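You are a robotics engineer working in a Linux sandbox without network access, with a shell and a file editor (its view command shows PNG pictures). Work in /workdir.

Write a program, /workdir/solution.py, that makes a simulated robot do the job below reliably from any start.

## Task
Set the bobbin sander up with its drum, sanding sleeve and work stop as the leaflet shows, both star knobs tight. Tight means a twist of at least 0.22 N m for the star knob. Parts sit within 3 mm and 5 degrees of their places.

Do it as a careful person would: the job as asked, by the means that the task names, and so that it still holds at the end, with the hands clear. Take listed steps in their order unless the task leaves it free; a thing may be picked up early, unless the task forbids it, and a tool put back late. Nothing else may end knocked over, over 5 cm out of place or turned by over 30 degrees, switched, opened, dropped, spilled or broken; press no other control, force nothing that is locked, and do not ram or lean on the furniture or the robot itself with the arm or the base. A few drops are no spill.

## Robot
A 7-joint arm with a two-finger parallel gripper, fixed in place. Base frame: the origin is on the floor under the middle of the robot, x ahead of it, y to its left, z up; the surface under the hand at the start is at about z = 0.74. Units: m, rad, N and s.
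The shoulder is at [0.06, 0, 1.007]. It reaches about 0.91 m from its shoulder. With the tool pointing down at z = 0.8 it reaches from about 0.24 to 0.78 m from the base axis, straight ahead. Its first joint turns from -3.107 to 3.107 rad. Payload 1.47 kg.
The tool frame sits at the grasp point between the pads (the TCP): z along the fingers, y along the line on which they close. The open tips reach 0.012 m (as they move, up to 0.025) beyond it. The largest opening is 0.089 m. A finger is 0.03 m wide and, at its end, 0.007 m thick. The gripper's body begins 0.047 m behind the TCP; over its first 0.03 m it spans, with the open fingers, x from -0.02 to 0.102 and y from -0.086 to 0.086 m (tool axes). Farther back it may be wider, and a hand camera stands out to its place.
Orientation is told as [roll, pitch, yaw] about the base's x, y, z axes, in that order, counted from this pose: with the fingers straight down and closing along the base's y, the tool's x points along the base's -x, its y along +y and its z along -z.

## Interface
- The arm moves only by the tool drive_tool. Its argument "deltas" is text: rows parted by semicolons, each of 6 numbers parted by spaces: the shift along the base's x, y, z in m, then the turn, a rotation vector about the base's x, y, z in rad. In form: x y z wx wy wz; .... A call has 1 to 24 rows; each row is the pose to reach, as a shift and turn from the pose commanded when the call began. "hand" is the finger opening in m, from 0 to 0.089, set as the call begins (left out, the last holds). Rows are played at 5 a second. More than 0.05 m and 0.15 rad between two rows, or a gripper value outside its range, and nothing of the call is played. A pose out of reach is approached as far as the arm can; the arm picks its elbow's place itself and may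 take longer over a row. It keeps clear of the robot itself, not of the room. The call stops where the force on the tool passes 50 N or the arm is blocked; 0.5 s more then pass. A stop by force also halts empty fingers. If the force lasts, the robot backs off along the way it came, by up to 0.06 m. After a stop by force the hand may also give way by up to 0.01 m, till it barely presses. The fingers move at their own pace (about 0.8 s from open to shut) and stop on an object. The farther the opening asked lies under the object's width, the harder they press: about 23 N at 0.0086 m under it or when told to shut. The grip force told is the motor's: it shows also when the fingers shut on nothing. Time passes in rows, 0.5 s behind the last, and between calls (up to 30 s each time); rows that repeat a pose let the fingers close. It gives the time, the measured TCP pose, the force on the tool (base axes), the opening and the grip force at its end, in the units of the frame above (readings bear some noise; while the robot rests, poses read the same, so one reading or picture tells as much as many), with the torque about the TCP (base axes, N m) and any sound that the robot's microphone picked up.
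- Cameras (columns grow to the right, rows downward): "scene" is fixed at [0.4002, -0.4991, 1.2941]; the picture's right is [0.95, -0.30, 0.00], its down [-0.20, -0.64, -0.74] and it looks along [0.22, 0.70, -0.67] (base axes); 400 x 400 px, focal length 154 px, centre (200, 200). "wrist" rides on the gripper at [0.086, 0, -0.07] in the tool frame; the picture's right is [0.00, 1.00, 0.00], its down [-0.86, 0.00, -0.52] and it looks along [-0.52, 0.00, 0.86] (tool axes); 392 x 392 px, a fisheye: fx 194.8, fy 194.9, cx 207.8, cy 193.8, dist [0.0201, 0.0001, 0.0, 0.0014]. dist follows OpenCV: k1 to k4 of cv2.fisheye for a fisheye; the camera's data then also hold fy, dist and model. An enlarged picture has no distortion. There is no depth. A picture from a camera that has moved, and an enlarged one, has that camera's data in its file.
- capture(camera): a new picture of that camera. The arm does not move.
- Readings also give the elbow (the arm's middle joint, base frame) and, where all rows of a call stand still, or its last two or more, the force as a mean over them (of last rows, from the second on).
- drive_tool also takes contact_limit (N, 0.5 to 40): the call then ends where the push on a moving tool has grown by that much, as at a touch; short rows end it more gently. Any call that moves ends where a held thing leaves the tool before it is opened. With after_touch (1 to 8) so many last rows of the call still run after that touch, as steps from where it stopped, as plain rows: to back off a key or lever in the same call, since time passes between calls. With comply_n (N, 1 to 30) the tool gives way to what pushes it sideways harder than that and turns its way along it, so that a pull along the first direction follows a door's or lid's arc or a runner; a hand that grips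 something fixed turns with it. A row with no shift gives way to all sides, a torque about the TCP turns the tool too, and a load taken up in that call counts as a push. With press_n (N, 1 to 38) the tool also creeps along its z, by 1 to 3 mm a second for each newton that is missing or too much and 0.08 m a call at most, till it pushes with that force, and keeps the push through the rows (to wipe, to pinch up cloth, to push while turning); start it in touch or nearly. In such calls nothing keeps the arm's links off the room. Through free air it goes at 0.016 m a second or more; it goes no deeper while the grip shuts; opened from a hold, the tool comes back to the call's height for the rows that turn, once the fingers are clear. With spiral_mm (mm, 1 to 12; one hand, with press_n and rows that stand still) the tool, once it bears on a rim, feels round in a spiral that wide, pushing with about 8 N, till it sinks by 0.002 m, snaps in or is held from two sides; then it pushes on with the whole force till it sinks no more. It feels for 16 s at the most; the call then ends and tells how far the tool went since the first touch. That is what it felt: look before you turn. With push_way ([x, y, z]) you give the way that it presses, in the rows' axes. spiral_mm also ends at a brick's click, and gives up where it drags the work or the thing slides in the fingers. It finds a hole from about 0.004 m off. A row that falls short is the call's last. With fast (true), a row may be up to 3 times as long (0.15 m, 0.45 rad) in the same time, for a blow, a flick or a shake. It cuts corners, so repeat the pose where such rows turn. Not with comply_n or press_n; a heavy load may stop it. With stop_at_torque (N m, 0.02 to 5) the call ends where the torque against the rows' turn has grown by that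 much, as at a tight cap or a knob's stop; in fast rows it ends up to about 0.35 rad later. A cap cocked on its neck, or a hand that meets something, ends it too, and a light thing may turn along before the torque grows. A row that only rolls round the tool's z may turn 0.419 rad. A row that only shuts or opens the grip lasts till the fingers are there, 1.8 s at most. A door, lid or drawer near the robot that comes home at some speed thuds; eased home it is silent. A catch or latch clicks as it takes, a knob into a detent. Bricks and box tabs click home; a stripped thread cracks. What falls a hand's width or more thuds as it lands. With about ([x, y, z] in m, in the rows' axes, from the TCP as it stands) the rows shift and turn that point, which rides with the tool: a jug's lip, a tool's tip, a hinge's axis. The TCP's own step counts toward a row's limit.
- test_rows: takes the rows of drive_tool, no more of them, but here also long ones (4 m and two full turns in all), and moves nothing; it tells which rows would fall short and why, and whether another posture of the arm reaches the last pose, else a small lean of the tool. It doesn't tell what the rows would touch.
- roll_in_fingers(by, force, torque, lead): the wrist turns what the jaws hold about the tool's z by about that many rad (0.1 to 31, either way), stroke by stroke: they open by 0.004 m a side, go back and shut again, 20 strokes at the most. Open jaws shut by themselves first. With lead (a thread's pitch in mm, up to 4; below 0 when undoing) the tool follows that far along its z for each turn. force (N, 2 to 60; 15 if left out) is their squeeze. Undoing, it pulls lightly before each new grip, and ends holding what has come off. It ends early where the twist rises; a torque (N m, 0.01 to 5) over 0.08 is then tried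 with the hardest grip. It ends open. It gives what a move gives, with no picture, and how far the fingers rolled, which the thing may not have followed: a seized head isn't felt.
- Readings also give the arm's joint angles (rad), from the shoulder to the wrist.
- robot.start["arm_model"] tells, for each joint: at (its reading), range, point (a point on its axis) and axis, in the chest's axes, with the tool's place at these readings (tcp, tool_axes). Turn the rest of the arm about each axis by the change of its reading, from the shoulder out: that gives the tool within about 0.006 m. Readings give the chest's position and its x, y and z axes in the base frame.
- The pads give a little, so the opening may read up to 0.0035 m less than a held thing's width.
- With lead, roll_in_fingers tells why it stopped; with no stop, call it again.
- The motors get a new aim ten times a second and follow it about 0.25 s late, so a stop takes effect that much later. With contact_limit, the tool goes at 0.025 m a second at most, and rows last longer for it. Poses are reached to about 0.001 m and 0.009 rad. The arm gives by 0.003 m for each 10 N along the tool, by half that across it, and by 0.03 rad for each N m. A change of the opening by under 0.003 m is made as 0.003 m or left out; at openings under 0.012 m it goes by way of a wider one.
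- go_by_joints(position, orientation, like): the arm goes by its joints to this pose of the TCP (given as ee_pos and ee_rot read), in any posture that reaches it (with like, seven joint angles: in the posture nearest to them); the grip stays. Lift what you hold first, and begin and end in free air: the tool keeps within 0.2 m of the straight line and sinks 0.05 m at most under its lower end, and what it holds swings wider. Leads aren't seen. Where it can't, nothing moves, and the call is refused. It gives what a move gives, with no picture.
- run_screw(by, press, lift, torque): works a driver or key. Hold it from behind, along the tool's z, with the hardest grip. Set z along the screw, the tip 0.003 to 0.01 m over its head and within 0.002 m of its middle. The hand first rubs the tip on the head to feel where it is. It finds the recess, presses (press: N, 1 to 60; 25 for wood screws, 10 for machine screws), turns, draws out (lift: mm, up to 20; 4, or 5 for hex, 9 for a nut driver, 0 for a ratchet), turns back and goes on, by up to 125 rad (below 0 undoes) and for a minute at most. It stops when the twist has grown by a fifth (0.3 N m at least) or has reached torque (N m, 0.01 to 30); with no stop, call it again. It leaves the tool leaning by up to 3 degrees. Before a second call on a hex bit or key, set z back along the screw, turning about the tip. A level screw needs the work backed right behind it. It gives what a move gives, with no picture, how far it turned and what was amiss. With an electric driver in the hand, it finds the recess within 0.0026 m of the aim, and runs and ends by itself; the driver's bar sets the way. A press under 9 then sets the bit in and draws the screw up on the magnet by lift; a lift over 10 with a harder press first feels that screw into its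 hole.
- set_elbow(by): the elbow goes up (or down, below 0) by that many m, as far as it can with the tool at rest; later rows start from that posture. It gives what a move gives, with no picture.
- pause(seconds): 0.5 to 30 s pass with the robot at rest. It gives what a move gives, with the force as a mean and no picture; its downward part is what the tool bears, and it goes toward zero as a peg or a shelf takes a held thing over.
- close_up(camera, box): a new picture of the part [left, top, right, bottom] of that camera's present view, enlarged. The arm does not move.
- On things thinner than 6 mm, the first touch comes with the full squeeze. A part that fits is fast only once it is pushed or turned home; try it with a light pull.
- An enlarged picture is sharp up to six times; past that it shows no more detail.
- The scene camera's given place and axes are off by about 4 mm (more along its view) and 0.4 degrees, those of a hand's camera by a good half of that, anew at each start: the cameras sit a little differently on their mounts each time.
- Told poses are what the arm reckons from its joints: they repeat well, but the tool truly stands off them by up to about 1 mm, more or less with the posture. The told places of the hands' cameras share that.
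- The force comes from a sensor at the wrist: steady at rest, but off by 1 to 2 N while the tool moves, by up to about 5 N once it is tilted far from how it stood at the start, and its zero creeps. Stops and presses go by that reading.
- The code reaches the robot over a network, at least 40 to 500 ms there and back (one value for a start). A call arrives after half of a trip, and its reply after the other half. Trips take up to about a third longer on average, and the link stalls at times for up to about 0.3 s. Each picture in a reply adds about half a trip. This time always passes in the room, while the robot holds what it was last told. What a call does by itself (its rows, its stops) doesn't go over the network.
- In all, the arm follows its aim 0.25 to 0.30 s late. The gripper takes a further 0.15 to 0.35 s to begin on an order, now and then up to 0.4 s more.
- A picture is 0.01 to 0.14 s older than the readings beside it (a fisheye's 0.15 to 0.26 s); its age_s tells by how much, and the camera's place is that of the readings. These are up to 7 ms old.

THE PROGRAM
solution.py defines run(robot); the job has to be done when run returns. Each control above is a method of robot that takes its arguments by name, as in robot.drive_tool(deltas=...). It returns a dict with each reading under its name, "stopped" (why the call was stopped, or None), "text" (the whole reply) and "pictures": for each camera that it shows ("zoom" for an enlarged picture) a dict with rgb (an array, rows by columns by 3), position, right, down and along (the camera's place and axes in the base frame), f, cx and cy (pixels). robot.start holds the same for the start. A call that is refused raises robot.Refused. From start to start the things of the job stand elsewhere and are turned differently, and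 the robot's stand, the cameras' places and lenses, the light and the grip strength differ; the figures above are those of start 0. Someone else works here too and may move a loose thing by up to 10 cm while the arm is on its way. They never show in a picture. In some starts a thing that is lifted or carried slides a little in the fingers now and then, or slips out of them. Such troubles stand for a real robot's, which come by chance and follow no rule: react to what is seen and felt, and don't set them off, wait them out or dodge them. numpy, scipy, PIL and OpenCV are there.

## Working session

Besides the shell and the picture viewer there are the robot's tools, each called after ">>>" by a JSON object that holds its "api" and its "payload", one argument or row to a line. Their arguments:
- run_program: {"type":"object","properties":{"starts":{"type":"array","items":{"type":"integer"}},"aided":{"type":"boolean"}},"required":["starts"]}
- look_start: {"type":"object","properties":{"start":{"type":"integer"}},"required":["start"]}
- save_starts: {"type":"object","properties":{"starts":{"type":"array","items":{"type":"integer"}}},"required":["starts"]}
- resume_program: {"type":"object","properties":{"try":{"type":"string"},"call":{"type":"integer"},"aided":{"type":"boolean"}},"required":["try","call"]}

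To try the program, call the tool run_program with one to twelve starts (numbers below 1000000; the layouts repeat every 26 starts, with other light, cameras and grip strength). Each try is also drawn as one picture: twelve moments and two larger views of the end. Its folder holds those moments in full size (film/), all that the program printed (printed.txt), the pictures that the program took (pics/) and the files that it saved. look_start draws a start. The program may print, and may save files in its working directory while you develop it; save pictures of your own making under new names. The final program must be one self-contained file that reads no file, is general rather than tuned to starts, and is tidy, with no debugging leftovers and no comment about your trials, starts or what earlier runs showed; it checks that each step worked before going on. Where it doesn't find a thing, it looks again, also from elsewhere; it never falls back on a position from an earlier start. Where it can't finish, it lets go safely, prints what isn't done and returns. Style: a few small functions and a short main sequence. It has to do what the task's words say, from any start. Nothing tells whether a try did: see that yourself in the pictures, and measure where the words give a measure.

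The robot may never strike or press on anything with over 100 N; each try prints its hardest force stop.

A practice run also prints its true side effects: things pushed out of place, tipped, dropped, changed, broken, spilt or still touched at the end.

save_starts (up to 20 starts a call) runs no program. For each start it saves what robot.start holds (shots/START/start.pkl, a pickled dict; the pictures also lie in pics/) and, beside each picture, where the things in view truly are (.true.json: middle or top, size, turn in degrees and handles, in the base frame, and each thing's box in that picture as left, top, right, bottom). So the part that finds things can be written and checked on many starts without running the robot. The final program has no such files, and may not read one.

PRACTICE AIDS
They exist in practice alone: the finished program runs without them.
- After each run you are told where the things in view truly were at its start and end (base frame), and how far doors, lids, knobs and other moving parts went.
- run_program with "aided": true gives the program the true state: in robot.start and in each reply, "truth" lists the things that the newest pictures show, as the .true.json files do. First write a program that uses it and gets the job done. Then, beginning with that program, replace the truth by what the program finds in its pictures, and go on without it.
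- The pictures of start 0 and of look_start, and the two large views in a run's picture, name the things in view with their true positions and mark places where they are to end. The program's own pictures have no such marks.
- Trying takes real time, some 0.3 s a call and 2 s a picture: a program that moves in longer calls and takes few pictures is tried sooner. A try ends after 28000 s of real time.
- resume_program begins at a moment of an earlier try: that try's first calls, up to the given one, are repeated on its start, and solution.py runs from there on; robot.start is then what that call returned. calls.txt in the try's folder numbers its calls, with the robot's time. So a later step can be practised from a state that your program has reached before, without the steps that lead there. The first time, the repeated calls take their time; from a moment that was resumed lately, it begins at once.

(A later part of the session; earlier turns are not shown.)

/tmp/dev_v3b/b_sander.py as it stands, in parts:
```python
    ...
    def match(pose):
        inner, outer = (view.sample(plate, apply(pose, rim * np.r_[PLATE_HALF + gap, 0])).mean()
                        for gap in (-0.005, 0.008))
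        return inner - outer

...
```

>>> {"api": "run_program", "payload": {
  "starts": [28,29,30,31,32,33,34,35],
  "aided": true
}}

```text
start 28: the program ran to its end; ended at 1310 s after 762 calls; force stops 0; side effects: none; picture: runs/059_start28/film.png
truly, at the start (base frame, m): drum washer middle [0.482, 0.308, 0.765], turned -84.0 degrees; throat ring middle [0.583, 0.273, 0.766], turned -84.0 degrees; rubber drum middle [0.492, -0.353, 0.785], turned -114.0 degrees; sanding sleeve middle [0.58, -0.323, 0.785], turned 146.0 degrees; drum washer middle [0.49, 0.22, 0.765], turned -84.0 degrees; work stop middle [0.558, -0.21, 0.751], turned -61.0 degrees; star knob middle [0.698, -0.247, 0.753], turned 90.0 degrees; star knob middle [0.4, -0.198, 0.753], turned 94.0 degrees
truly, at the end (base frame, m): drum washer middle [0.605, 0.01, 0.849], turned -105.0 degrees; throat ring middle [0.605, 0.01, 0.762], turned -68.0 degrees; sanding sleeve middle [0.605, 0.011, 0.801], turned -103.0 degrees; drum washer middle [0.605, 0.01, 0.753], turned -50.0 degrees; work stop middle [0.558, -0.21, 0.751], turned -61.0 degrees; star knob middle [0.644, -0.021, 0.784], turned -109.0 degrees; star knob middle [0.4, -0.198, 0.753], turned 94.0 degrees; leaflet middle [0.88, -0.046, 0.873], turned -81.0 degrees; parts board middle [0.54, 0.269, 0.753], turned -84.0 degrees
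Trying again, as the lower washer was let go in practice.
Trying again, as the throat ring was let go in practice.
Trying again, as the rubber drum was let go in practice.
Trying again, as the sanding sleeve was let go in practice.
Trying again, as the sanding sleeve needs another hold.
Trying again, as the spindle's star knob was let go in practice.
Trying again, as the hand cannot get at the star knob.
Trying again, as the hand cannot get at the star knob.
Trying again, as the hand cannot get at the star knob.
Trying again, as the hand cannot get at the star knob.
Trying again, as the hand cannot get at the star knob.
Trying again, as the hand cannot get at the star knob.
Trying again, as the hand cannot get at the star knob.
Trying again, as the hand cannot get at the star knob.
Trying again, as the hand cannot get at the star knob.
Trying again, as the hand cannot get at the star knob.
Trying again, as the hand cannot get at the star knob.
Trying again, as the hand cannot get at the star knob.
Trying again, as the hand cannot get at the star knob.
Trying again, as the hand cannot get at the star knob.
Trying again, as the hand cannot get at the star knob.
Trying again, as the hand cannot get at the star knob.
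Trying again, as the hand cannot get at the star knob.
Trying again, as the hand cannot get at the star knob.
Trying again, as the hand cannot get at the star knob.
Stopped, as the spindle's star knob could not be fitted. Not done: spindle's star knob, work stop, stud's star knob

start 29: the program ran to its end; ended at 1572 s after 1094 calls; force stops 0; side effects: none; picture: runs/059_start29/film.png
truly, at the start (base frame, m): drum washer middle [0.416, 0.299, 0.765], turned -72.0 degrees; throat ring middle [0.522, 0.287, 0.766], turned -72.0 degrees; rubber drum middle [0.76, -0.233, 0.785], turned -102.0 degrees; sanding sleeve middle [0.351, -0.28, 0.785], turned -73.0 degrees; drum washer middle [0.442, 0.216, 0.765], turned -72.0 degrees; work stop middle [0.604, -0.212, 0.751], turned 120.0 degrees; star knob middle [0.606, -0.333, 0.753], turned 123.0 degrees; star knob middle [0.495, -0.307, 0.753], turned -20.0 degrees; parts board middle [0.481, 0.274, 0.753], turned -72.0 degrees
truly, at the end (base frame, m): drum washer middle [0.416, 0.299, 0.765], turned -72.0 degrees; throat ring middle [0.605, 0.01, 0.762], turned -59.0 degrees; rubber drum middle [0.354, -0.414, 0.763], turned -140.0 degrees; sanding sleeve middle [0.351, -0.28, 0.785], turned -73.0 degrees; drum washer middle [0.605, 0.01, 0.753], turned -100.0 degrees; work stop middle [0.604, -0.212, 0.751], turned 120.0 degrees; star knob middle [0.606, -0.333, 0.753], turned 123.0 degrees; star knob middle [0.495, -0.307, 0.753], turned -20.0 degrees
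Trying again, as the lower washer was let go in practice.
Trying again, as the throat ring was let go in practice.
Trying again, as the rubber drum was let go in practice.
Trying again, as the rubber drum needs another hold.
Trying again, as the rubber drum needs another hold.
Trying again, as the rubber drum needs another hold.
Trying again, as the rubber drum needs another hold.
Trying again, as the rubber drum needs another hold.
Trying again, as the rubber drum needs another hold.
Trying again, as the rubber drum needs another hold.
Trying again, as the rubber drum needs another hold.
Trying again, as the rubber drum needs another hold.
Trying again, as the rubber drum needs another hold.
Trying again, as the rubber drum needs another hold.
Trying again, as the rubber drum needs another hold.
Trying again, as the rubber drum needs another hold.
Trying again, as the rubber drum needs another hold.
Trying again, as the rubber drum needs another hold.
Trying again, as the rubber drum needs another hold.
Trying again, as the rubber drum needs another hold.
Trying again, as the rubber drum needs another hold.
Trying again, as the rubber drum needs another hold.
Stopped, as the rubber drum could not be fitted. Not done: rubber drum, sanding sleeve, upper washer, spindle's star knob, work stop, stud's star knob

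start 30: the program ran to its end; ended at 1499 s after 698 calls; force stops 0; side effects: none; picture: runs/059_start30/film.png
truly, at the start (base frame, m): drum washer middle [0.55, 0.322, 0.765], turned -114.0 degrees; throat ring middle [0.62, 0.242, 0.766], turned -114.0 degrees; rubber drum middle [0.492, -0.248, 0.785], turned -89.0 degrees; sanding sleeve middle [0.373, -0.453, 0.785], turned -53.0 degrees; drum washer middle [0.514, 0.242, 0.765], turned -114.0 degrees; work stop middle [0.661, -0.258, 0.751], turned 13.0 degrees; star knob middle [0.343, -0.3, 0.753], turned 113.0 degrees; star knob middle [0.594, -0.502, 0.753], turned -176.0 degrees
truly, at the end (base frame, m): throat ring middle [0.554, -0.039, 0.762], turned -132.0 degrees; sanding sleeve middle [0.556, -0.039, 0.801], turned 0.0 degrees; drum washer middle [0.555, -0.04, 0.849], turned 152.0 degrees; work stop middle [0.556, 0.061, 0.777], turned 90.0 degrees; star knob middle [0.555, -0.04, 0.865], turned 150.0 degrees; star knob middle [0.517, 0.06, 0.801], turned 172.0 degrees; parts board middle [0.582, 0.26, 0.753], turned -114.0 degrees; leaflet middle [0.837, 0.044, 0.873], turned -91.0 degrees
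Trying again, as the lower washer was let go in practice.
Trying again, as the sanding sleeve was let go in practice.
Trying again, as the upper washer was let go in practice.
Trying again, as the stud's star knob needs another hold.
Trying again, as the stud's star knob was let go in practice.
Trying again, as the stud's star knob needs another hold.
Trying again, as the stud's star knob needs another hold.
The sander is set up.

start 31: the program ran to its end; ended at 1383 s after 633 calls; force stops 0; side effects: none; picture: runs/059_start31/film.png
truly, at the start (base frame, m): drum washer middle [0.559, 0.409, 0.765], turned -104.0 degrees; throat ring middle [0.643, 0.343, 0.766], turned -104.0 degrees; rubber drum middle [0.45, -0.333, 0.785], turned 119.0 degrees; sanding sleeve middle [0.836, -0.247, 0.785], turned 67.0 degrees; drum washer middle [0.538, 0.323, 0.765], turned -104.0 degrees; work stop middle [0.567, -0.131, 0.751], turned -112.0 degrees; star knob middle [0.635, -0.33, 0.753], turned 126.0 degrees; star knob middle [0.44, -0.212, 0.753], turned -13.0 degrees
truly, at the end (base frame, m): drum washer middle [0.605, 0.061, 0.849], turned -123.0 degrees; throat ring middle [0.605, 0.061, 0.762], turned -67.0 degrees; sanding sleeve middle [0.605, 0.061, 0.801], turned 82.0 degrees; work stop middle [0.605, 0.161, 0.777], turned -90.0 degrees; star knob middle [0.567, 0.16, 0.801], turned -105.0 degrees; star knob middle [0.605, 0.06, 0.865], turned -32.0 degrees; parts board middle [0.601, 0.353, 0.753], turned -104.0 degrees; leaflet middle [0.892, 0.164, 0.873], turned -93.0 degrees
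Trying again, as the throat ring was let go in practice.
Trying again, as the throat ring does not lie between the fingers as expected.
Trying again, as the sanding sleeve was let go in practice.
Trying again, as the upper washer was let go in practice.
Trying again, as the spindle's star knob was let go in practice.
Trying again, as the stud's star knob was let go in practice.
Trying again, as the stud's star knob needs another hold.
The sander is set up.

start 32: the program ran to its end; ended at 4583 s after 1941 calls; force stops 0; side effects: none; picture: runs/059_start32/film.png
truly, at the start (base frame, m): drum washer middle [0.258, 0.61, 0.765], turned -30.0 degrees; throat ring middle [0.345, 0.671, 0.766], turned -30.0 degrees; rubber drum middle [0.704, 0.164, 0.785], turned 116.0 degrees; sanding sleeve middle [0.783, 0.25, 0.785], turned 48.0 degrees; drum washer middle [0.334, 0.565, 0.765], turned -30.0 degrees; work stop middle [0.611, 0.296, 0.751], turned -50.0 degrees; star knob middle [0.729, 0.09, 0.753], turned 153.0 degrees; star knob middle [0.484, 0.146, 0.753], turned 18.0 degrees
truly, at the end (base frame, m): drum washer middle [0.492, 0.435, 0.753], turned -74.0 degrees; throat ring middle [0.491, 0.435, 0.762], turned -90.0 degrees; rubber drum middle [0.627, 0.3, 0.807], turned 128.0 degrees; sanding sleeve middle [0.783, 0.25, 0.785], turned 48.0 degrees; drum washer middle [0.353, 0.389, 0.757], turned -55.0 degrees; work stop middle [0.611, 0.296, 0.751], turned -50.0 degrees; star knob middle [0.729, 0.09, 0.753], turned 153.0 degrees; star knob middle [0.484, 0.146, 0.753], turned 18.0 degrees; leaflet middle [0.708, 0.625, 0.873], turned -46.0 degrees
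between the fingers as expected.
Trying again, as the throat ring does not lie between the fingers as expected.
Trying again, as the throat ring does not lie between the fingers as expected.
Trying again, as the throat ring had to be drawn clear.
Trying again, as the throat ring does not lie between the fingers as expected.
Trying again, as the throat ring does not lie between the fingers as expected.
Trying again, as the throat ring does not lie between the fingers as expected.
Trying again, as the throat ring had to be drawn clear.
Trying again, as the throat ring does not lie between the fingers as expected.
Trying again, as the throat ring does not lie between the fingers as expected.
Trying again, as the throat ring does not lie between the fingers as expected.
Trying again, as the throat ring had to be drawn clear.
Trying again, as the throat ring does not lie between the fingers as expected.
Trying again, as the throat ring does not lie between the fingers as expected.
Trying again, as the throat ring does not lie between the fingers as expected.
Trying again, as the throat ring had to be drawn clear.
Trying again, as the throat ring does not lie between the fingers as expected.
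Trying again, as the throat ring slipped out of the fingers.
Trying again, as the rubber drum was let go in practice.
Trying again, as the rubber drum is not seen clearly.
Trying again, as the rubber drum is not seen clearly.
Trying again, as the rubber drum is not seen clearly.
Trying again, as the rubber drum is not seen clearly.
Trying again, as the rubber drum is not seen clearly.
Trying again, as the rubber drum is not seen clearly.
Trying again, as the rubber drum is not seen clearly.
Trying again, as the rubber drum is not seen clearly.
Trying again, as the rubber drum is not seen clearly.
Trying again, as the rubber drum is not seen clearly.
Trying again, as the rubber drum is not seen clearly.
Trying again, as the rubber drum is not seen clearly.
Trying again, as the rubber drum is not seen clearly.
Trying again, as the rubber drum is not seen clearly.
Trying again, as the rubber drum is not seen clearly.
Trying again, as the rubber drum is not seen clearly.
Trying again, as the rubber drum is not seen clearly.
Trying again, as the rubber drum is not seen clearly.
Trying again, as the rubber drum is not seen clearly.
Stopped, as the rubber drum could not be fitted. Not done: rubber drum, sanding sleeve, upper washer, spindle's star knob, work stop, stud's star knob

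start 33: the program ran to its end; ended at 1398 s after 661 calls; force stops 0; side effects: none; picture: runs/059_start33/film.png
truly, at the start (base frame, m): drum washer middle [0.577, 0.403, 0.765], turned -65.0 degrees; throat ring middle [0.684, 0.404, 0.766], turned -65.0 degrees; rubber drum middle [0.596, -0.152, 0.785], turned -95.0 degrees; sanding sleeve middle [0.488, -0.298, 0.785], turned 107.0 degrees; drum washer middle [0.614, 0.323, 0.765], turned -65.0 degrees; work stop middle [0.447, -0.11, 0.751], turned 136.0 degrees; star knob middle [0.691, -0.223, 0.753], turned -161.0 degrees; star knob middle [0.288, -0.181, 0.753], turned 106.0 degrees
truly, at the end (base frame, m): throat ring middle [0.554, 0.11, 0.762], turned -117.0 degrees; sanding sleeve middle [0.555, 0.11, 0.801], turned 157.0 degrees; drum washer middle [0.555, 0.11, 0.849], turned -119.0 degrees; work stop middle [0.554, 0.21, 0.777], turned 90.0 degrees; star knob middle [0.555, 0.11, 0.865], turned -127.0 degrees; star knob middle [0.517, 0.21, 0.801], turned -166.0 degrees; parts board middle [0.645, 0.386, 0.753], turned -65.0 degrees; leaflet middle [0.831, 0.048, 0.873], turned -93.0 degrees
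Trying again, as the lower washer was let go in practice.
Trying again, as the throat ring was let go in practice.
Trying again, as the rubber drum was let go in practice.
Trying again, as the work stop was let go in practice.
Trying again, as the stud's star knob was let go in practice.
Trying again, as the stud's star knob needs another hold.
The sander is set up.

start 34: the program ran to its end; ended at 1599 s after 732 calls; force stops 0; side effects: none; picture: runs/059_start34/film.png
truly, at the start (base frame, m): drum washer middle [0.5, 0.276, 0.765], turned -82.0 degrees; throat ring middle [0.602, 0.245, 0.766], turned -82.0 degrees; rubber drum middle [0.557, -0.431, 0.785], turned 165.0 degrees; sanding sleeve middle [0.413, -0.076, 0.785], turned -109.0 degrees; drum washer middle [0.512, 0.189, 0.765], turned -82.0 degrees; work stop middle [0.5, -0.247, 0.751], turned -100.0 degrees; star knob middle [0.517, -0.326, 0.753], turned 109.0 degrees; star knob middle [0.693, -0.292, 0.753], turned 160.0 degrees; parts board middle [0.56, 0.24, 0.753], turned -82.0 degrees
truly, at the end (base frame, m): drum washer middle [0.605, -0.04, 0.849], turned -143.0 degrees; throat ring middle [0.605, -0.039, 0.762], turned -106.0 degrees; sanding sleeve middle [0.605, -0.039, 0.801], turned -96.0 degrees; work stop middle [0.605, 0.06, 0.777], turned -90.0 degrees; star knob middle [0.567, 0.06, 0.801], turned 103.0 degrees; star knob middle [0.605, -0.04, 0.865], turned 153.0 degrees; parts board middle [0.56, 0.24, 0.753], turned -82.0 degrees; leaflet middle [0.868, 0.03, 0.873], turned -106.0 degrees
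Trying again, as the lower washer was let go in practice.
Trying again, as the throat ring was let go in practice.
Trying again, as the sanding sleeve slipped out of the fingers.
Trying again, as the washer slipped out of the fingers.
Trying again, as the spindle's star knob was let go in practice.
Trying again, as the work stop does not lie between the fingers as expected.
Trying again, as the work stop does not lie between the fingers as expected.
Trying again, as the work stop does not lie between the fingers as expected.
Trying again, as the work stop had to be drawn clear.
Trying again, as the stud's star knob was let go in practice.
The sander is set up.

start 35: the program ran to its end; ended at 1098 s after 620 calls; force stops 1, the hardest at 53 N; side effects: none; picture: runs/059_start35/film.png
truly, at the start (base frame, m): drum washer middle [0.422, 0.42, 0.765], turned -111.0 degrees; throat ring middle [0.497, 0.344, 0.766], turned -111.0 degrees; rubber drum middle [0.412, -0.108, 0.785], turned 93.0 degrees; sanding sleeve middle [0.682, -0.099, 0.785], turned 153.0 degrees; drum washer middle [0.39, 0.338, 0.765], turned -111.0 degrees; work stop middle [0.544, -0.09, 0.751], turned 77.0 degrees; star knob middle [0.582, -0.171, 0.753], turned -9.0 degrees; star knob middle [0.362, 0.071, 0.753], turned -122.0 degrees
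truly, at the end (base frame, m): drum washer middle [0.555, 0.111, 0.753], turned 179.0 degrees; throat ring middle [0.558, 0.1, 0.769], turned 140.0 degrees; rubber drum middle [0.412, -0.108, 0.785], turned 93.0 degrees; sanding sleeve middle [0.682, -0.099, 0.785], turned 153.0 degrees; drum washer middle [0.486, 0.113, 0.769], turned -167.0 degrees; work stop middle [0.544, -0.09, 0.751], turned 77.0 degrees; star knob middle [0.582, -0.171, 0.753], turned -9.0 degrees; star knob middle [0.362, 0.071, 0.753], turned -122.0 degrees; leaflet middle [0.776, 0.187, 0.873], turned -94.0 degrees; parts board middle [0.457, 0.36, 0.753], turned -111.0 degrees
Trying again, as the lower washer was let go in practice.
Trying again, as the throat ring was let go in practice.
Trying again, as the throat ring is not on its seat.
Trying again, as the throat ring is not on its seat.
Trying again, as the throat ring is not on its seat.
Trying again, as the throat ring is not on its seat.
Trying again, as the throat ring is not on its seat.
Trying again, as the throat ring is not on its seat.
Trying again, as the throat ring is not on its seat.
Trying again, as the throat ring is not on its seat.
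Trying again, as the throat ring is not on its seat.
Trying again, as the throat ring is not on its seat.
Trying again, as the throat ring is not on its seat.
Trying again, as the throat ring is not on its seat.
Trying again, as the throat ring is not on its seat.
Trying again, as the throat ring is not on its seat.
Trying again, as the fingers touched something beside the throat ring.
Trying again, as the fingers touched something beside the throat ring.
Trying again, as the fingers touched something beside the throat ring.
Trying again, as the throat ring had to be drawn clear.
Trying again, as the fingers touched something beside the throat ring.
Stopped, as the throat ring could not be fitted. Not done: throat ring, rubber drum, sanding sleeve, upper washer, spindle's star knob, work stop, stud's star knob
```

```bash
cd /workdir; cat > /tmp/tilts.py <<'EOF'
import glob,re,numpy as np
from collections import Counter
for pat in ('037','047','054','057','058','059'):
    c=Counter(); ex=[]
    for f in sorted(glob.glob(f'/workdir/runs/{pat}*/log.txt')):
        r=f.split('/')[-2]
        for l in open(f):
            m=re.match(r"\s+(close|between) (washer|throat ring|work stop) @(\d+) .* q=([\d.]+) tilt=\[(.*?)\] \| true .* tilt (\d+) yaw .* err=\[(.*?)\]",l)
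            if not m or int(m[6]) not in(0,180): continue
            t=np.linalg.norm(np.array(m[5].split(),float)); c['n']+=1
            if t>5: c['false']+=1; ex.append((r,m[1],m[2],m[3],m[4],round(t),m[7]))
    print(pat,c); [print('   ',e) for e in ex[:12]]
EOF
python3 /tmp/tilts.py; grep -E "DROP|close|between|drag|TROUBLE|unseen|NOTE throat" runs/059_start32/log.txt | grep -v "^  #" | cut -c1-200 | head -50
```

```text
037 Counter({'n': 64})
047 Counter({'n': 24, 'false': 2})
    ('047_start36', 'close', 'washer', '386', '0.73', 18, ' 2.8  0.4 14.6')
    ('047_start36', 'between', 'washer', '393', '0.15', 18, '1.1 2.3 7.9')
054 Counter({'n': 95, 'false': 1})
    ('054_start20', 'between', 'washer', '328', '0.91', 7, '-1.2  0.  -1.9')
057 Counter({'n': 100})
058 Counter({'n': 88, 'false': 1})
    ('058_start20', 'close', 'washer', '45', '0.92', 23, '-0.6  0.2  0.1')
059 Counter({'n': 84})
    close washer @45 [0.3337 0.5648 0.765 ] q=0.84 tilt=[-0.  0.] | true [0.334, 0.565, 0.765] tilt 0 yaw -30.0 err=[-0.3 -0.2  0. ]
    between washer @51 [0.3343 0.5647 0.765 ] q=0.83 tilt=[-0.  0.] | true [0.334, 0.565, 0.765] tilt 0 yaw -30.0 err=[ 0.3 -0.3  0. ]
    DROP lower washer at [0.366  0.3972 0.7946] of 8 15
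TROUBLE the lower washer was let go in practice
    close washer @77 [0.2576 0.6095 0.765 ] q=0.86 tilt=[-0. -0.] | true [0.258, 0.61, 0.765] tilt 0 yaw -30.0 err=[-0.4 -0.5  0. ]
    between washer @83 [0.258  0.6092 0.765 ] q=0.93 tilt=[0. 0.] | true [0.258, 0.61, 0.765] tilt 0 yaw -30.0 err=[ 0.  -0.8  0. ]
TROUBLE the washer slipped out of the fingers
    close washer @107 [0.2651 0.5226 0.743 ] q=0.79 tilt=[-0.  0.] | true [0.266, 0.523, 0.743] tilt 0 yaw -38.0 err=[-0.9 -0.4  0. ]
    between washer @114 [0.2654 0.5222 0.743 ] q=0.94 tilt=[0. 0.] | true [0.266, 0.523, 0.743] tilt 0 yaw -38.0 err=[-0.6 -0.8  0. ]
    close throat ring @143 [0.3451 0.6706 0.766 ] q=0.96 tilt=[ 0. -0.] | true [0.345, 0.671, 0.766] tilt 0 yaw -30.0 err=[ 0.1 -0.4  0. ]
    between throat ring @148 [0.3447 0.6705 0.766 ] q=0.94 tilt=[ 0.1 -0. ] | true [0.345, 0.671, 0.766] tilt 0 yaw -30.0 err=[-0.3 -0.5  0. ]
    DROP throat ring at [0.4298 0.5644 0.8077] of 8 19
TROUBLE the throat ring was let go in practice
    NOTE throat ring [0.415, 0.58, 0.767] tilt 14
    NOTE throat ring [0.415, 0.58, 0.767] tilt 14
    close throat ring @180 [0.4153 0.5783 0.7701] q=0.79 tilt=[-0.1  0.1] | true [0.415, 0.58, 0.767] tilt 14 yaw -38.0 err=[ 0.3 -1.7  3.1]
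    between throat ring @186 [0.4148 0.5792 0.7674] q=0.88 tilt=[-9.6 10.8] | true [0.415, 0.58, 0.767] tilt 14 yaw -38.0 err=[-0.2 -0.8  0.4]
TROUBLE the throat ring does not lie between the fingers as expected
    NOTE throat ring [0.415, 0.58, 0.767] tilt 14
    NOTE throat ring [0.415, 0.58, 0.767] tilt 14
    close throat ring @205 [0.4152 0.5785 0.7701] q=0.81 tilt=[-0.1  0.1] | true [0.415, 0.58, 0.767] tilt 14 yaw -38.0 err=[ 0.2 -1.5  3.1]
    between throat ring @210 [0.4142 0.5801 0.7671] q=0.82 tilt=[-10.6  13.3] | true [0.415, 0.58, 0.767] tilt 14 yaw -38.0 err=[-0.8  0.1  0.1]
TROUBLE the throat ring does not lie between the fingers as expected
    NOTE throat ring [0.415, 0.58, 0.767] tilt 14
    NOTE throat ring [0.415, 0.58, 0.767] tilt 14
    close throat ring @231 [0.4152 0.5787 0.7701] q=0.79 tilt=[-0.   0.1] | true [0.415, 0.58, 0.767] tilt 14 yaw -38.0 err=[ 0.2 -1.3  3.1]
    between throat ring @237 [0.4144 0.5798 0.7672] q=0.86 tilt=[-8.6 10.7] | true [0.415, 0.58, 0.767] tilt 14 yaw -38.0 err=[-0.6 -0.2  0.2]
TROUBLE the throat ring does not lie between the fingers as expected
    NOTE throat ring [0.415, 0.58, 0.767] tilt 14
    NOTE throat ring [0.415, 0.58, 0.767] tilt 14
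    close throat ring @255 [0.4139 0.5799 0.7677] q=0.96 tilt=[-10.5   9.8] | true [0.415, 0.58, 0.767] tilt 14 yaw -38.0 err=[-1.1 -0.1  0.7]
    drag [ 0.7084  1.0483  0.8109 -0.0011  0.7     0.    ] [0.0078 0.029  0.    ]
TROUBLE the throat ring had to be drawn clear
    NOTE throat ring [0.415, 0.581, 0.767] tilt 14
    NOTE throat ring [0.415, 0.581, 0.767] tilt 14
    close throat ring @278 [0.4148 0.5796 0.7701] q=0.78 tilt=[-0.1  0. ] | true [0.415, 0.581, 0.767] tilt 14 yaw -40.0 err=[-0.2 -1.4  3.1]
    between throat ring @283 [0.4143 0.5801 0.7673] q=0.87 tilt=[-8.6  8.9] | true [0.415, 0.581, 0.767] tilt 14 yaw -40.0 err=[-0.7 -0.9  0.3]
TROUBLE the throat ring does not lie between the fingers as expected
    NOTE throat ring [0.415, 0.581, 0.767] tilt 14
    NOTE throat ring [0.415, 0.581, 0.767] tilt 14
    close throat ring @301 [0.4148 0.5798 0.7701] q=0.77 tilt=[-0.1  0.1] | true [0.415, 0.581, 0.767] tilt 14 yaw -40.0 err=[-0.2 -1.2  3.1]
    between throat ring @306 [0.4137 0.5807 0.7668] q=0.83 tilt=[-11.4  11.3] | true [0.415, 0.581, 0.767] tilt 14 yaw -40.0 err=[-1.3 -0.3 -0.2]
TROUBLE the throat ring does not lie between the fingers as expected
    NOTE throat ring [0.415, 0.581, 0.767] tilt 14
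    NOTE throat ring [0.415, 0.581, 0.767] tilt 14
    close throat ring @326 [0.4146 0.58   0.7701] q=0.78 tilt=[-0.   0.1] | true [0.415, 0.581, 0.767] tilt 14 yaw -40.0 err=[-0.4 -1.   3.1]
    between throat ring @331 [0.4136 0.5808 0.7669] q=0.84 tilt=[-9.4  9.9] | true [0.415, 0.581, 0.767] tilt 14 yaw -40.0 err=[-1.4 -0.2 -0.1]
TROUBLE the throat ring does not lie between the fingers as expected
    NOTE throat ring [0.415, 0.581, 0.767] tilt 14
    NOTE throat ring [0.415, 0.581, 0.767] tilt 14
```

```bash
cd /workdir; awk '/DROP rubber/{f=1} f' runs/059_start32/log.txt | grep -E "DROP|close|between|drag|TROUBLE|unseen|spot rubber" | grep -v "^  #" | cut -c1-200 | head -20; echo; echo == 29; awk '/DROP rubber/{f=1} f' runs/059_start29/log.txt | grep -E "DROP|close|between|drag|TROUBLE|unseen|hold|setdown|NOTE rubber" | grep -v "^  #" | cut -c1-200 | head -40; echo; echo == 35;  awk '/DROP lower/{f=1} f' runs/059_start35/log.txt | grep -E "DROP|close|between|drag|TROUBLE|unseen|check|tilted|colour|passes|force on" | cut -c1-260 | head -50
```

```text
    DROP rubber drum at [0.6282 0.2982 0.8312] of 9 23
TROUBLE the rubber drum was let go in practice
    spot rubber drum [0.6328 0.31   0.785 ] 1.0 0.74 0.66
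    spot rubber drum [0.6367 0.3151 0.764 ] -0.0 0.52 0.47
    spot rubber drum [0.6217 0.2957 0.785 ] 1.0 0.64 0.36
    spot rubber drum [0.605  0.2798 0.764 ] 0.0 0.56 0.22
    unseen rubber drum @734 [0.6335 0.3087 0.785 ] q=0.15 tilt=[ 0.1 -0.1] | true [0.627, 0.3, 0.807] tilt 0 yaw 128.0 err=[  6.5   8.7 -22. ]
    spot rubber drum [0.6333 0.3097 0.785 ] 1.0 0.74 0.67
    spot rubber drum [0.5255 0.4899 0.79  ] 0.0 0.57 0.33
    spot rubber drum [0.6215 0.2954 0.785 ] 1.0 0.67 0.36
    spot rubber drum [0.6047 0.2799 0.764 ] 0.0 0.54 0.24
    unseen rubber drum @742 [0.6334 0.3083 0.785 ] q=0.16 tilt=[ 0.1 -0.1] | true [0.627, 0.3, 0.807] tilt 0 yaw 128.0 err=[  6.4   8.3 -22. ]
    spot rubber drum [0.6334 0.3101 0.785 ] 1.0 0.73 0.67
    spot rubber drum [0.6372 0.3152 0.764 ] -0.0 0.53 0.46
    spot rubber drum [0.6219 0.296  0.7851] 1.0 0.66 0.38
    spot rubber drum [0.6046 0.2802 0.764 ] 0.0 0.55 0.22
    unseen rubber drum @751 [0.6333 0.3084 0.785 ] q=0.16 tilt=[ 0.1 -0.1] | true [0.627, 0.3, 0.807] tilt 0 yaw 128.0 err=[  6.3   8.4 -22. ]
    spot rubber drum [0.633  0.3099 0.785 ] 1.0 0.75 0.67
    spot rubber drum [0.6424 0.328  0.764 ] -0.0 0.53 0.26
    spot rubber drum [0.6219 0.2956 0.785 ] 1.0 0.65 0.38

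== 29
    DROP rubber drum at [ 0.734  -0.1696  0.8306] of 4 20
TROUBLE the rubber drum was let go in practice
    NOTE rubber drum [0.725, -0.244, 0.764] tilt 90
    NOTE rubber drum [0.725, -0.244, 0.764] tilt 90
    hold rubber drum 9.5 [ 0.707  -0.3504  0.7761  2.0942 -0.0708 -0.    ] (0.07,) 0.026
    close rubber drum @230 [ 0.7249 -0.2437  0.764 ] q=0.87 tilt=[-9.3 56.5] | true [0.725, -0.244, 0.764] tilt 90 yaw 10.0 err=[-0.1  0.3  0. ]
    hold rubber drum 9.5 [ 0.7078 -0.3504  0.7762  2.0842 -0.0697 -0.0001] (0.07,) 0.025
    between rubber drum @235 [ 0.725  -0.2434  0.764 ] q=0.90 tilt=[-9.4 56.5] | true [0.725, -0.244, 0.764] tilt 90 yaw 10.0 err=[0.  0.6 0. ]
TROUBLE the rubber drum needs another hold
    NOTE rubber drum [0.725, -0.243, 0.778] tilt 90
    NOTE rubber drum [0.725, -0.243, 0.778] tilt 90
    setdown [ 0.5113 -0.9522  0.7802  0.0796 -0.0708  0.    ] 62.83185307179586 [ 0.356 -0.416  0.764]
    NOTE rubber drum [0.356, -0.416, 0.78] tilt 90
    NOTE rubber drum [0.356, -0.416, 0.78] tilt 90
    NOTE rubber drum [0.356, -0.415, 0.764] tilt 90
    NOTE rubber drum [0.356, -0.415, 0.764] tilt 90
    NOTE rubber drum [0.357, -0.415, 0.763] tilt 90
    NOTE rubber drum [0.357, -0.415, 0.763] tilt 90
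    hold rubber drum 9.5 [ 0.5113 -0.9522  0.7762  0.0796 -0.0708  0.    ] (0.07,) 0.195
    close rubber drum @277 [ 0.3566 -0.4161  0.764 ] q=0.87 tilt=[-36.7  44. ] | true [0.357, -0.415, 0.763] tilt 90 yaw -140.0 err=[-0.4 -1.1  1. ]
    hold rubber drum 9.5 [ 0.5118 -0.9514  0.7762  0.0748 -0.0711 -0.0004] (0.07,) 0.195
    between rubber drum @283 [ 0.357  -0.4168  0.7641] q=0.87 tilt=[ 36.7 -44. ] | true [0.357, -0.415, 0.763] tilt 90 yaw -140.0 err=[ 0.  -1.8  1.1]
TROUBLE the rubber drum needs another hold
    NOTE rubber drum [0.355, -0.415, 0.776] tilt 90
    NOTE rubber drum [0.355, -0.415, 0.776] tilt 90
    setdown [ 0.5113 -0.9522  0.7802  0.0796 -0.0708  0.    ] 62.83185307179586 [ 0.356 -0.416  0.764]
    NOTE rubber drum [0.355, -0.415, 0.779] tilt 90
    NOTE rubber drum [0.355, -0.415, 0.779] tilt 90
    NOTE rubber drum [0.355, -0.415, 0.764] tilt 90
    NOTE rubber drum [0.355, -0.415, 0.764] tilt 90
    NOTE rubber drum [0.356, -0.414, 0.763] tilt 90
    NOTE rubber drum [0.356, -0.414, 0.763] tilt 90
    hold rubber drum 9.5 [ 0.5113 -0.9522  0.7762  0.0796 -0.0708  0.    ] (0.07,) 0.195
    close rubber drum @324 [ 0.3556 -0.4152  0.764 ] q=0.86 tilt=[-36.5  44.2] | true [0.356, -0.414, 0.763] tilt 90 yaw -140.0 err=[-0.4 -1.2  1. ]
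    hold rubber drum 9.5 [ 0.5104 -0.9519  0.7762  0.072  -0.0709  0.    ] (0.07,) 0.196
    between rubber drum @330 [ 0.3558 -0.4158  0.7641] q=0.88 tilt=[ 36.5 -44.1] | true [0.356, -0.414, 0.763] tilt 90 yaw -140.0 err=[-0.2 -1.8  1.1]
TROUBLE the rubber drum needs another hold
    NOTE rubber drum [0.355, -0.415, 0.777] tilt 90
    NOTE rubber drum [0.355, -0.415, 0.777] tilt 90
    setdown [ 0.5113 -0.9522  0.7802  0.0796 -0.0708  0.    ] 62.83185307179586 [ 0.356 -0.416  0.764]

== 35
    DROP lower washer at [0.4986 0.1153 0.8906] of 16 19
TROUBLE the lower washer was let go in practice
  #67 close_up
    check washer @67 [0.554  0.1114 0.7544] q=0.21 tilt=[ 0. -0.] off=[-0.2  0.1  1.1] rot=[ 0.  0. -0.] | true [0.498, 0.115, 0.769] tilt 0 yaw -167.0 err=[ 56.   -3.6 -14.6]
    colour 0.11
  #71 close_up
    check washer @71 [0.5545 0.1115 0.7516] q=0.16 tilt=[-0. -0.] off=[ 0.2  0.3 -1.4] rot=[ 0. -0.  0.] | true [0.498, 0.115, 0.769] tilt 0 yaw -167.0 err=[ 56.5  -3.5 -17.4]
    colour 0.17
  #77 close_up
    close washer @77 [0.4208 0.4207 0.765 ] q=0.86 tilt=[0. 0.] | true [0.422, 0.42, 0.765] tilt 0 yaw -111.0 err=[-1.2  0.7  0. ]
  #83 close_up
    between washer @83 [0.4213 0.4204 0.765 ] q=0.90 tilt=[0. 0.] | true [0.422, 0.42, 0.765] tilt 0 yaw -111.0 err=[-0.7  0.4  0. ]
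  #92 close_up
  #102 close_up
    check washer @102 [0.5521 0.1113 0.7494] q=0.68 tilt=[-0.1 -0. ] off=[-2.  -0.2 -3.5] rot=[ 0.  -0.1 -0. ] | true [0.555, 0.111, 0.753] tilt 0 yaw 179.0 err=[-2.9  0.3 -3.6]
    colour 1.0
  #109 close_up
    close throat ring @109 [0.495  0.3443 0.766 ] q=0.97 tilt=[ 0. -0.] | true [0.497, 0.344, 0.766] tilt 0 yaw -111.0 err=[-2.   0.3  0. ]
  #114 close_up
    between throat ring @114 [0.4951 0.3441 0.7661] q=0.92 tilt=[ 0.1 -0.1] | true [0.497, 0.344, 0.766] tilt 0 yaw -111.0 err=[-1.9  0.1  0.1]
    DROP throat ring at [0.4786 0.1174 0.8913] of 12 16
TROUBLE the throat ring was let go in practice
  #132 close_up
    check throat ring @132 [0.5546 0.111  0.7624] q=0.53 tilt=[ 0. -0.] off=[-0.1 -0.2  0.3] rot=[ 0.  0. -0.] | true [0.488, 0.133, 0.774] tilt 6 yaw -159.0 err=[ 66.6 -22.  -11.6]
    colour 0.14
  #136 close_up
    check throat ring @136 [0.5544 0.1114 0.7628] q=0.56 tilt=[ 0.  -0.1] off=[-0.1  0.1  0.8] rot=[ 0.1  0.  -0. ] | true [0.488, 0.133, 0.774] tilt 6 yaw -159.0 err=[ 66.4 -21.6 -11.2]
    colour 0.19
  #140 close_up
    close throat ring @140 [0.4875 0.1324 0.7701] q=0.77 tilt=[-0.1  0.1] | true [0.488, 0.133, 0.774] tilt 6 yaw -159.0 err=[-0.5 -0.6 -3.9]
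  #145 close_up
    between throat ring @145 [0.4866 0.1338 0.7745] q=0.91 tilt=[-3.2  5.5] | true [0.488, 0.133, 0.774] tilt 6 yaw -159.0 err=[-1.4  0.8  0.5]
  #153 close_up
  #158 close_up
  #163 close_up
  #167 close_up
  #171 close_up
  #185 close_up
    check throat ring @185 [0.5541 0.1115 0.7673] q=0.39 tilt=[ 0. -0.] off=[-0.2  0.   5.4] rot=[0. 0. 0.] | true [0.554, 0.111, 0.77] tilt 11 yaw 142.0 err=[ 0.1  0.5 -2.7]
    colour 0.94
    tilted [ 0.0015 -0.0001  0.0129] [11.7459 -6.0532] 0.7883645296096802
  #197 close_up
    check throat ring @197 [0.5549 0.1115 0.7666] q=0.53 tilt=[ 0.1 -0.1] off=[0.2 0.4 4.4] rot=[0.1 0.1 0. ] | true [0.554, 0.111, 0.77] tilt 11 yaw 144.0 err=[ 0.9  0.5 -3.4]
    colour 0.94
    tilted [0.0015 0.0005 0.0135] [ 7.8031 -6.587 ] 0.7743110060691833
TROUBLE the throat ring is not on its seat
  #205 close_up
    check throat ring @205 [0.5545 0.1116 0.7666] q=0.53 tilt=[ 0.1 -0.1] off=[0.3 0.2 4.6] rot=[ 0.1  0.1 -0. ] | true [0.554, 0.111, 0.77] tilt 11 yaw 144.0 err=[ 0.5  0.6 -3.4]
    colour 0.94
    tilted [0.0015 0.0002 0.0139] [ 7.6628 -6.7283] 0.7627599239349365
```

```bash
cd /workdir; ls dev runs | head -120; wc -l dev/[a-z]_*.py; cat dev/build.sh
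```

```text
dev:
a_core.py
b_sander.py
base0.py
build.sh
c_parts.py
d_bench.py
dbg.py
e_moves.py
ends.py
ex1.py
ex10.py
ex11.py
ex12.py
ex13.py
ex14.py
ex15.py
ex2.py
ex3.py
ex4.py
ex5.py
ex6.py
ex7.py
ex8.py
ex9.py
expo.py
f_take.py
g_fit.py
lay.py
lg
lint.py
meas1.py
params.txt
pics.py
show.py
sm
syn.py
tl.py
tools.py
z_main.py

runs:
002_start1
003_start11
004_start11
005_start11
006_start0
006_start1
006_start10
006_start11
006_start2
006_start3
006_start4
006_start5
006_start6
006_start7
006_start8
006_start9
007_start0
008_start0
008_start1
009_start0
009_start1
010_start1
011_start1
012_start0
013_start0
014_start1
014_start2
014_start3
014_start4
015_start1
015_start2
015_start3
015_start4
016_start2
016_start3
016_start5
016_start6
017_start3
018_start3
019_start3
020_start10
020_start12
020_start13
020_start14
020_start15
020_start7
020_start8
020_start9
021_start9
022_start14
023_start14
024_start14
025_start14
026_start13
027_start13
028_start0
028_start11
028_start14
028_start16
028_start17
028_start18
028_start19
028_start9
029_start20
029_start21
029_start22
029_start23
029_start24
029_start25
030_start26
030_start27
030_start28
030_start29
030_start30
030_start31
031_start24
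031_start26
031_start27
  354 dev/a_core.py
  146 dev/b_sander.py
  144 dev/c_parts.py
  253 dev/d_bench.py
  100 dev/e_moves.py
  285 dev/f_take.py
  255 dev/g_fit.py
   19 dev/z_main.py
 1556 total
#!/bin/bash
# build.sh [final] : joins the pieces into solution.py
cd /workdir/dev
if [ "$1" = final ]; then cat [a-y]_*.py z_main.py | grep -v '  #D$' | python3 -c "
import re,sys
s=sys.stdin.read()
s=re.sub(r'\n+(# -{20})',r'\n\n\n\1',s); s=re.sub(r'\n{4,}','\n\n\n',s)
sys.stdout.write(s.rstrip()+'\n')" > ../solution.py
else cat [a-y]_*.py dbg.py ${1:-z_main.py} > ../solution.py; fi
python3 -m py_compile ../solution.py && wc -l ../solution.py
```

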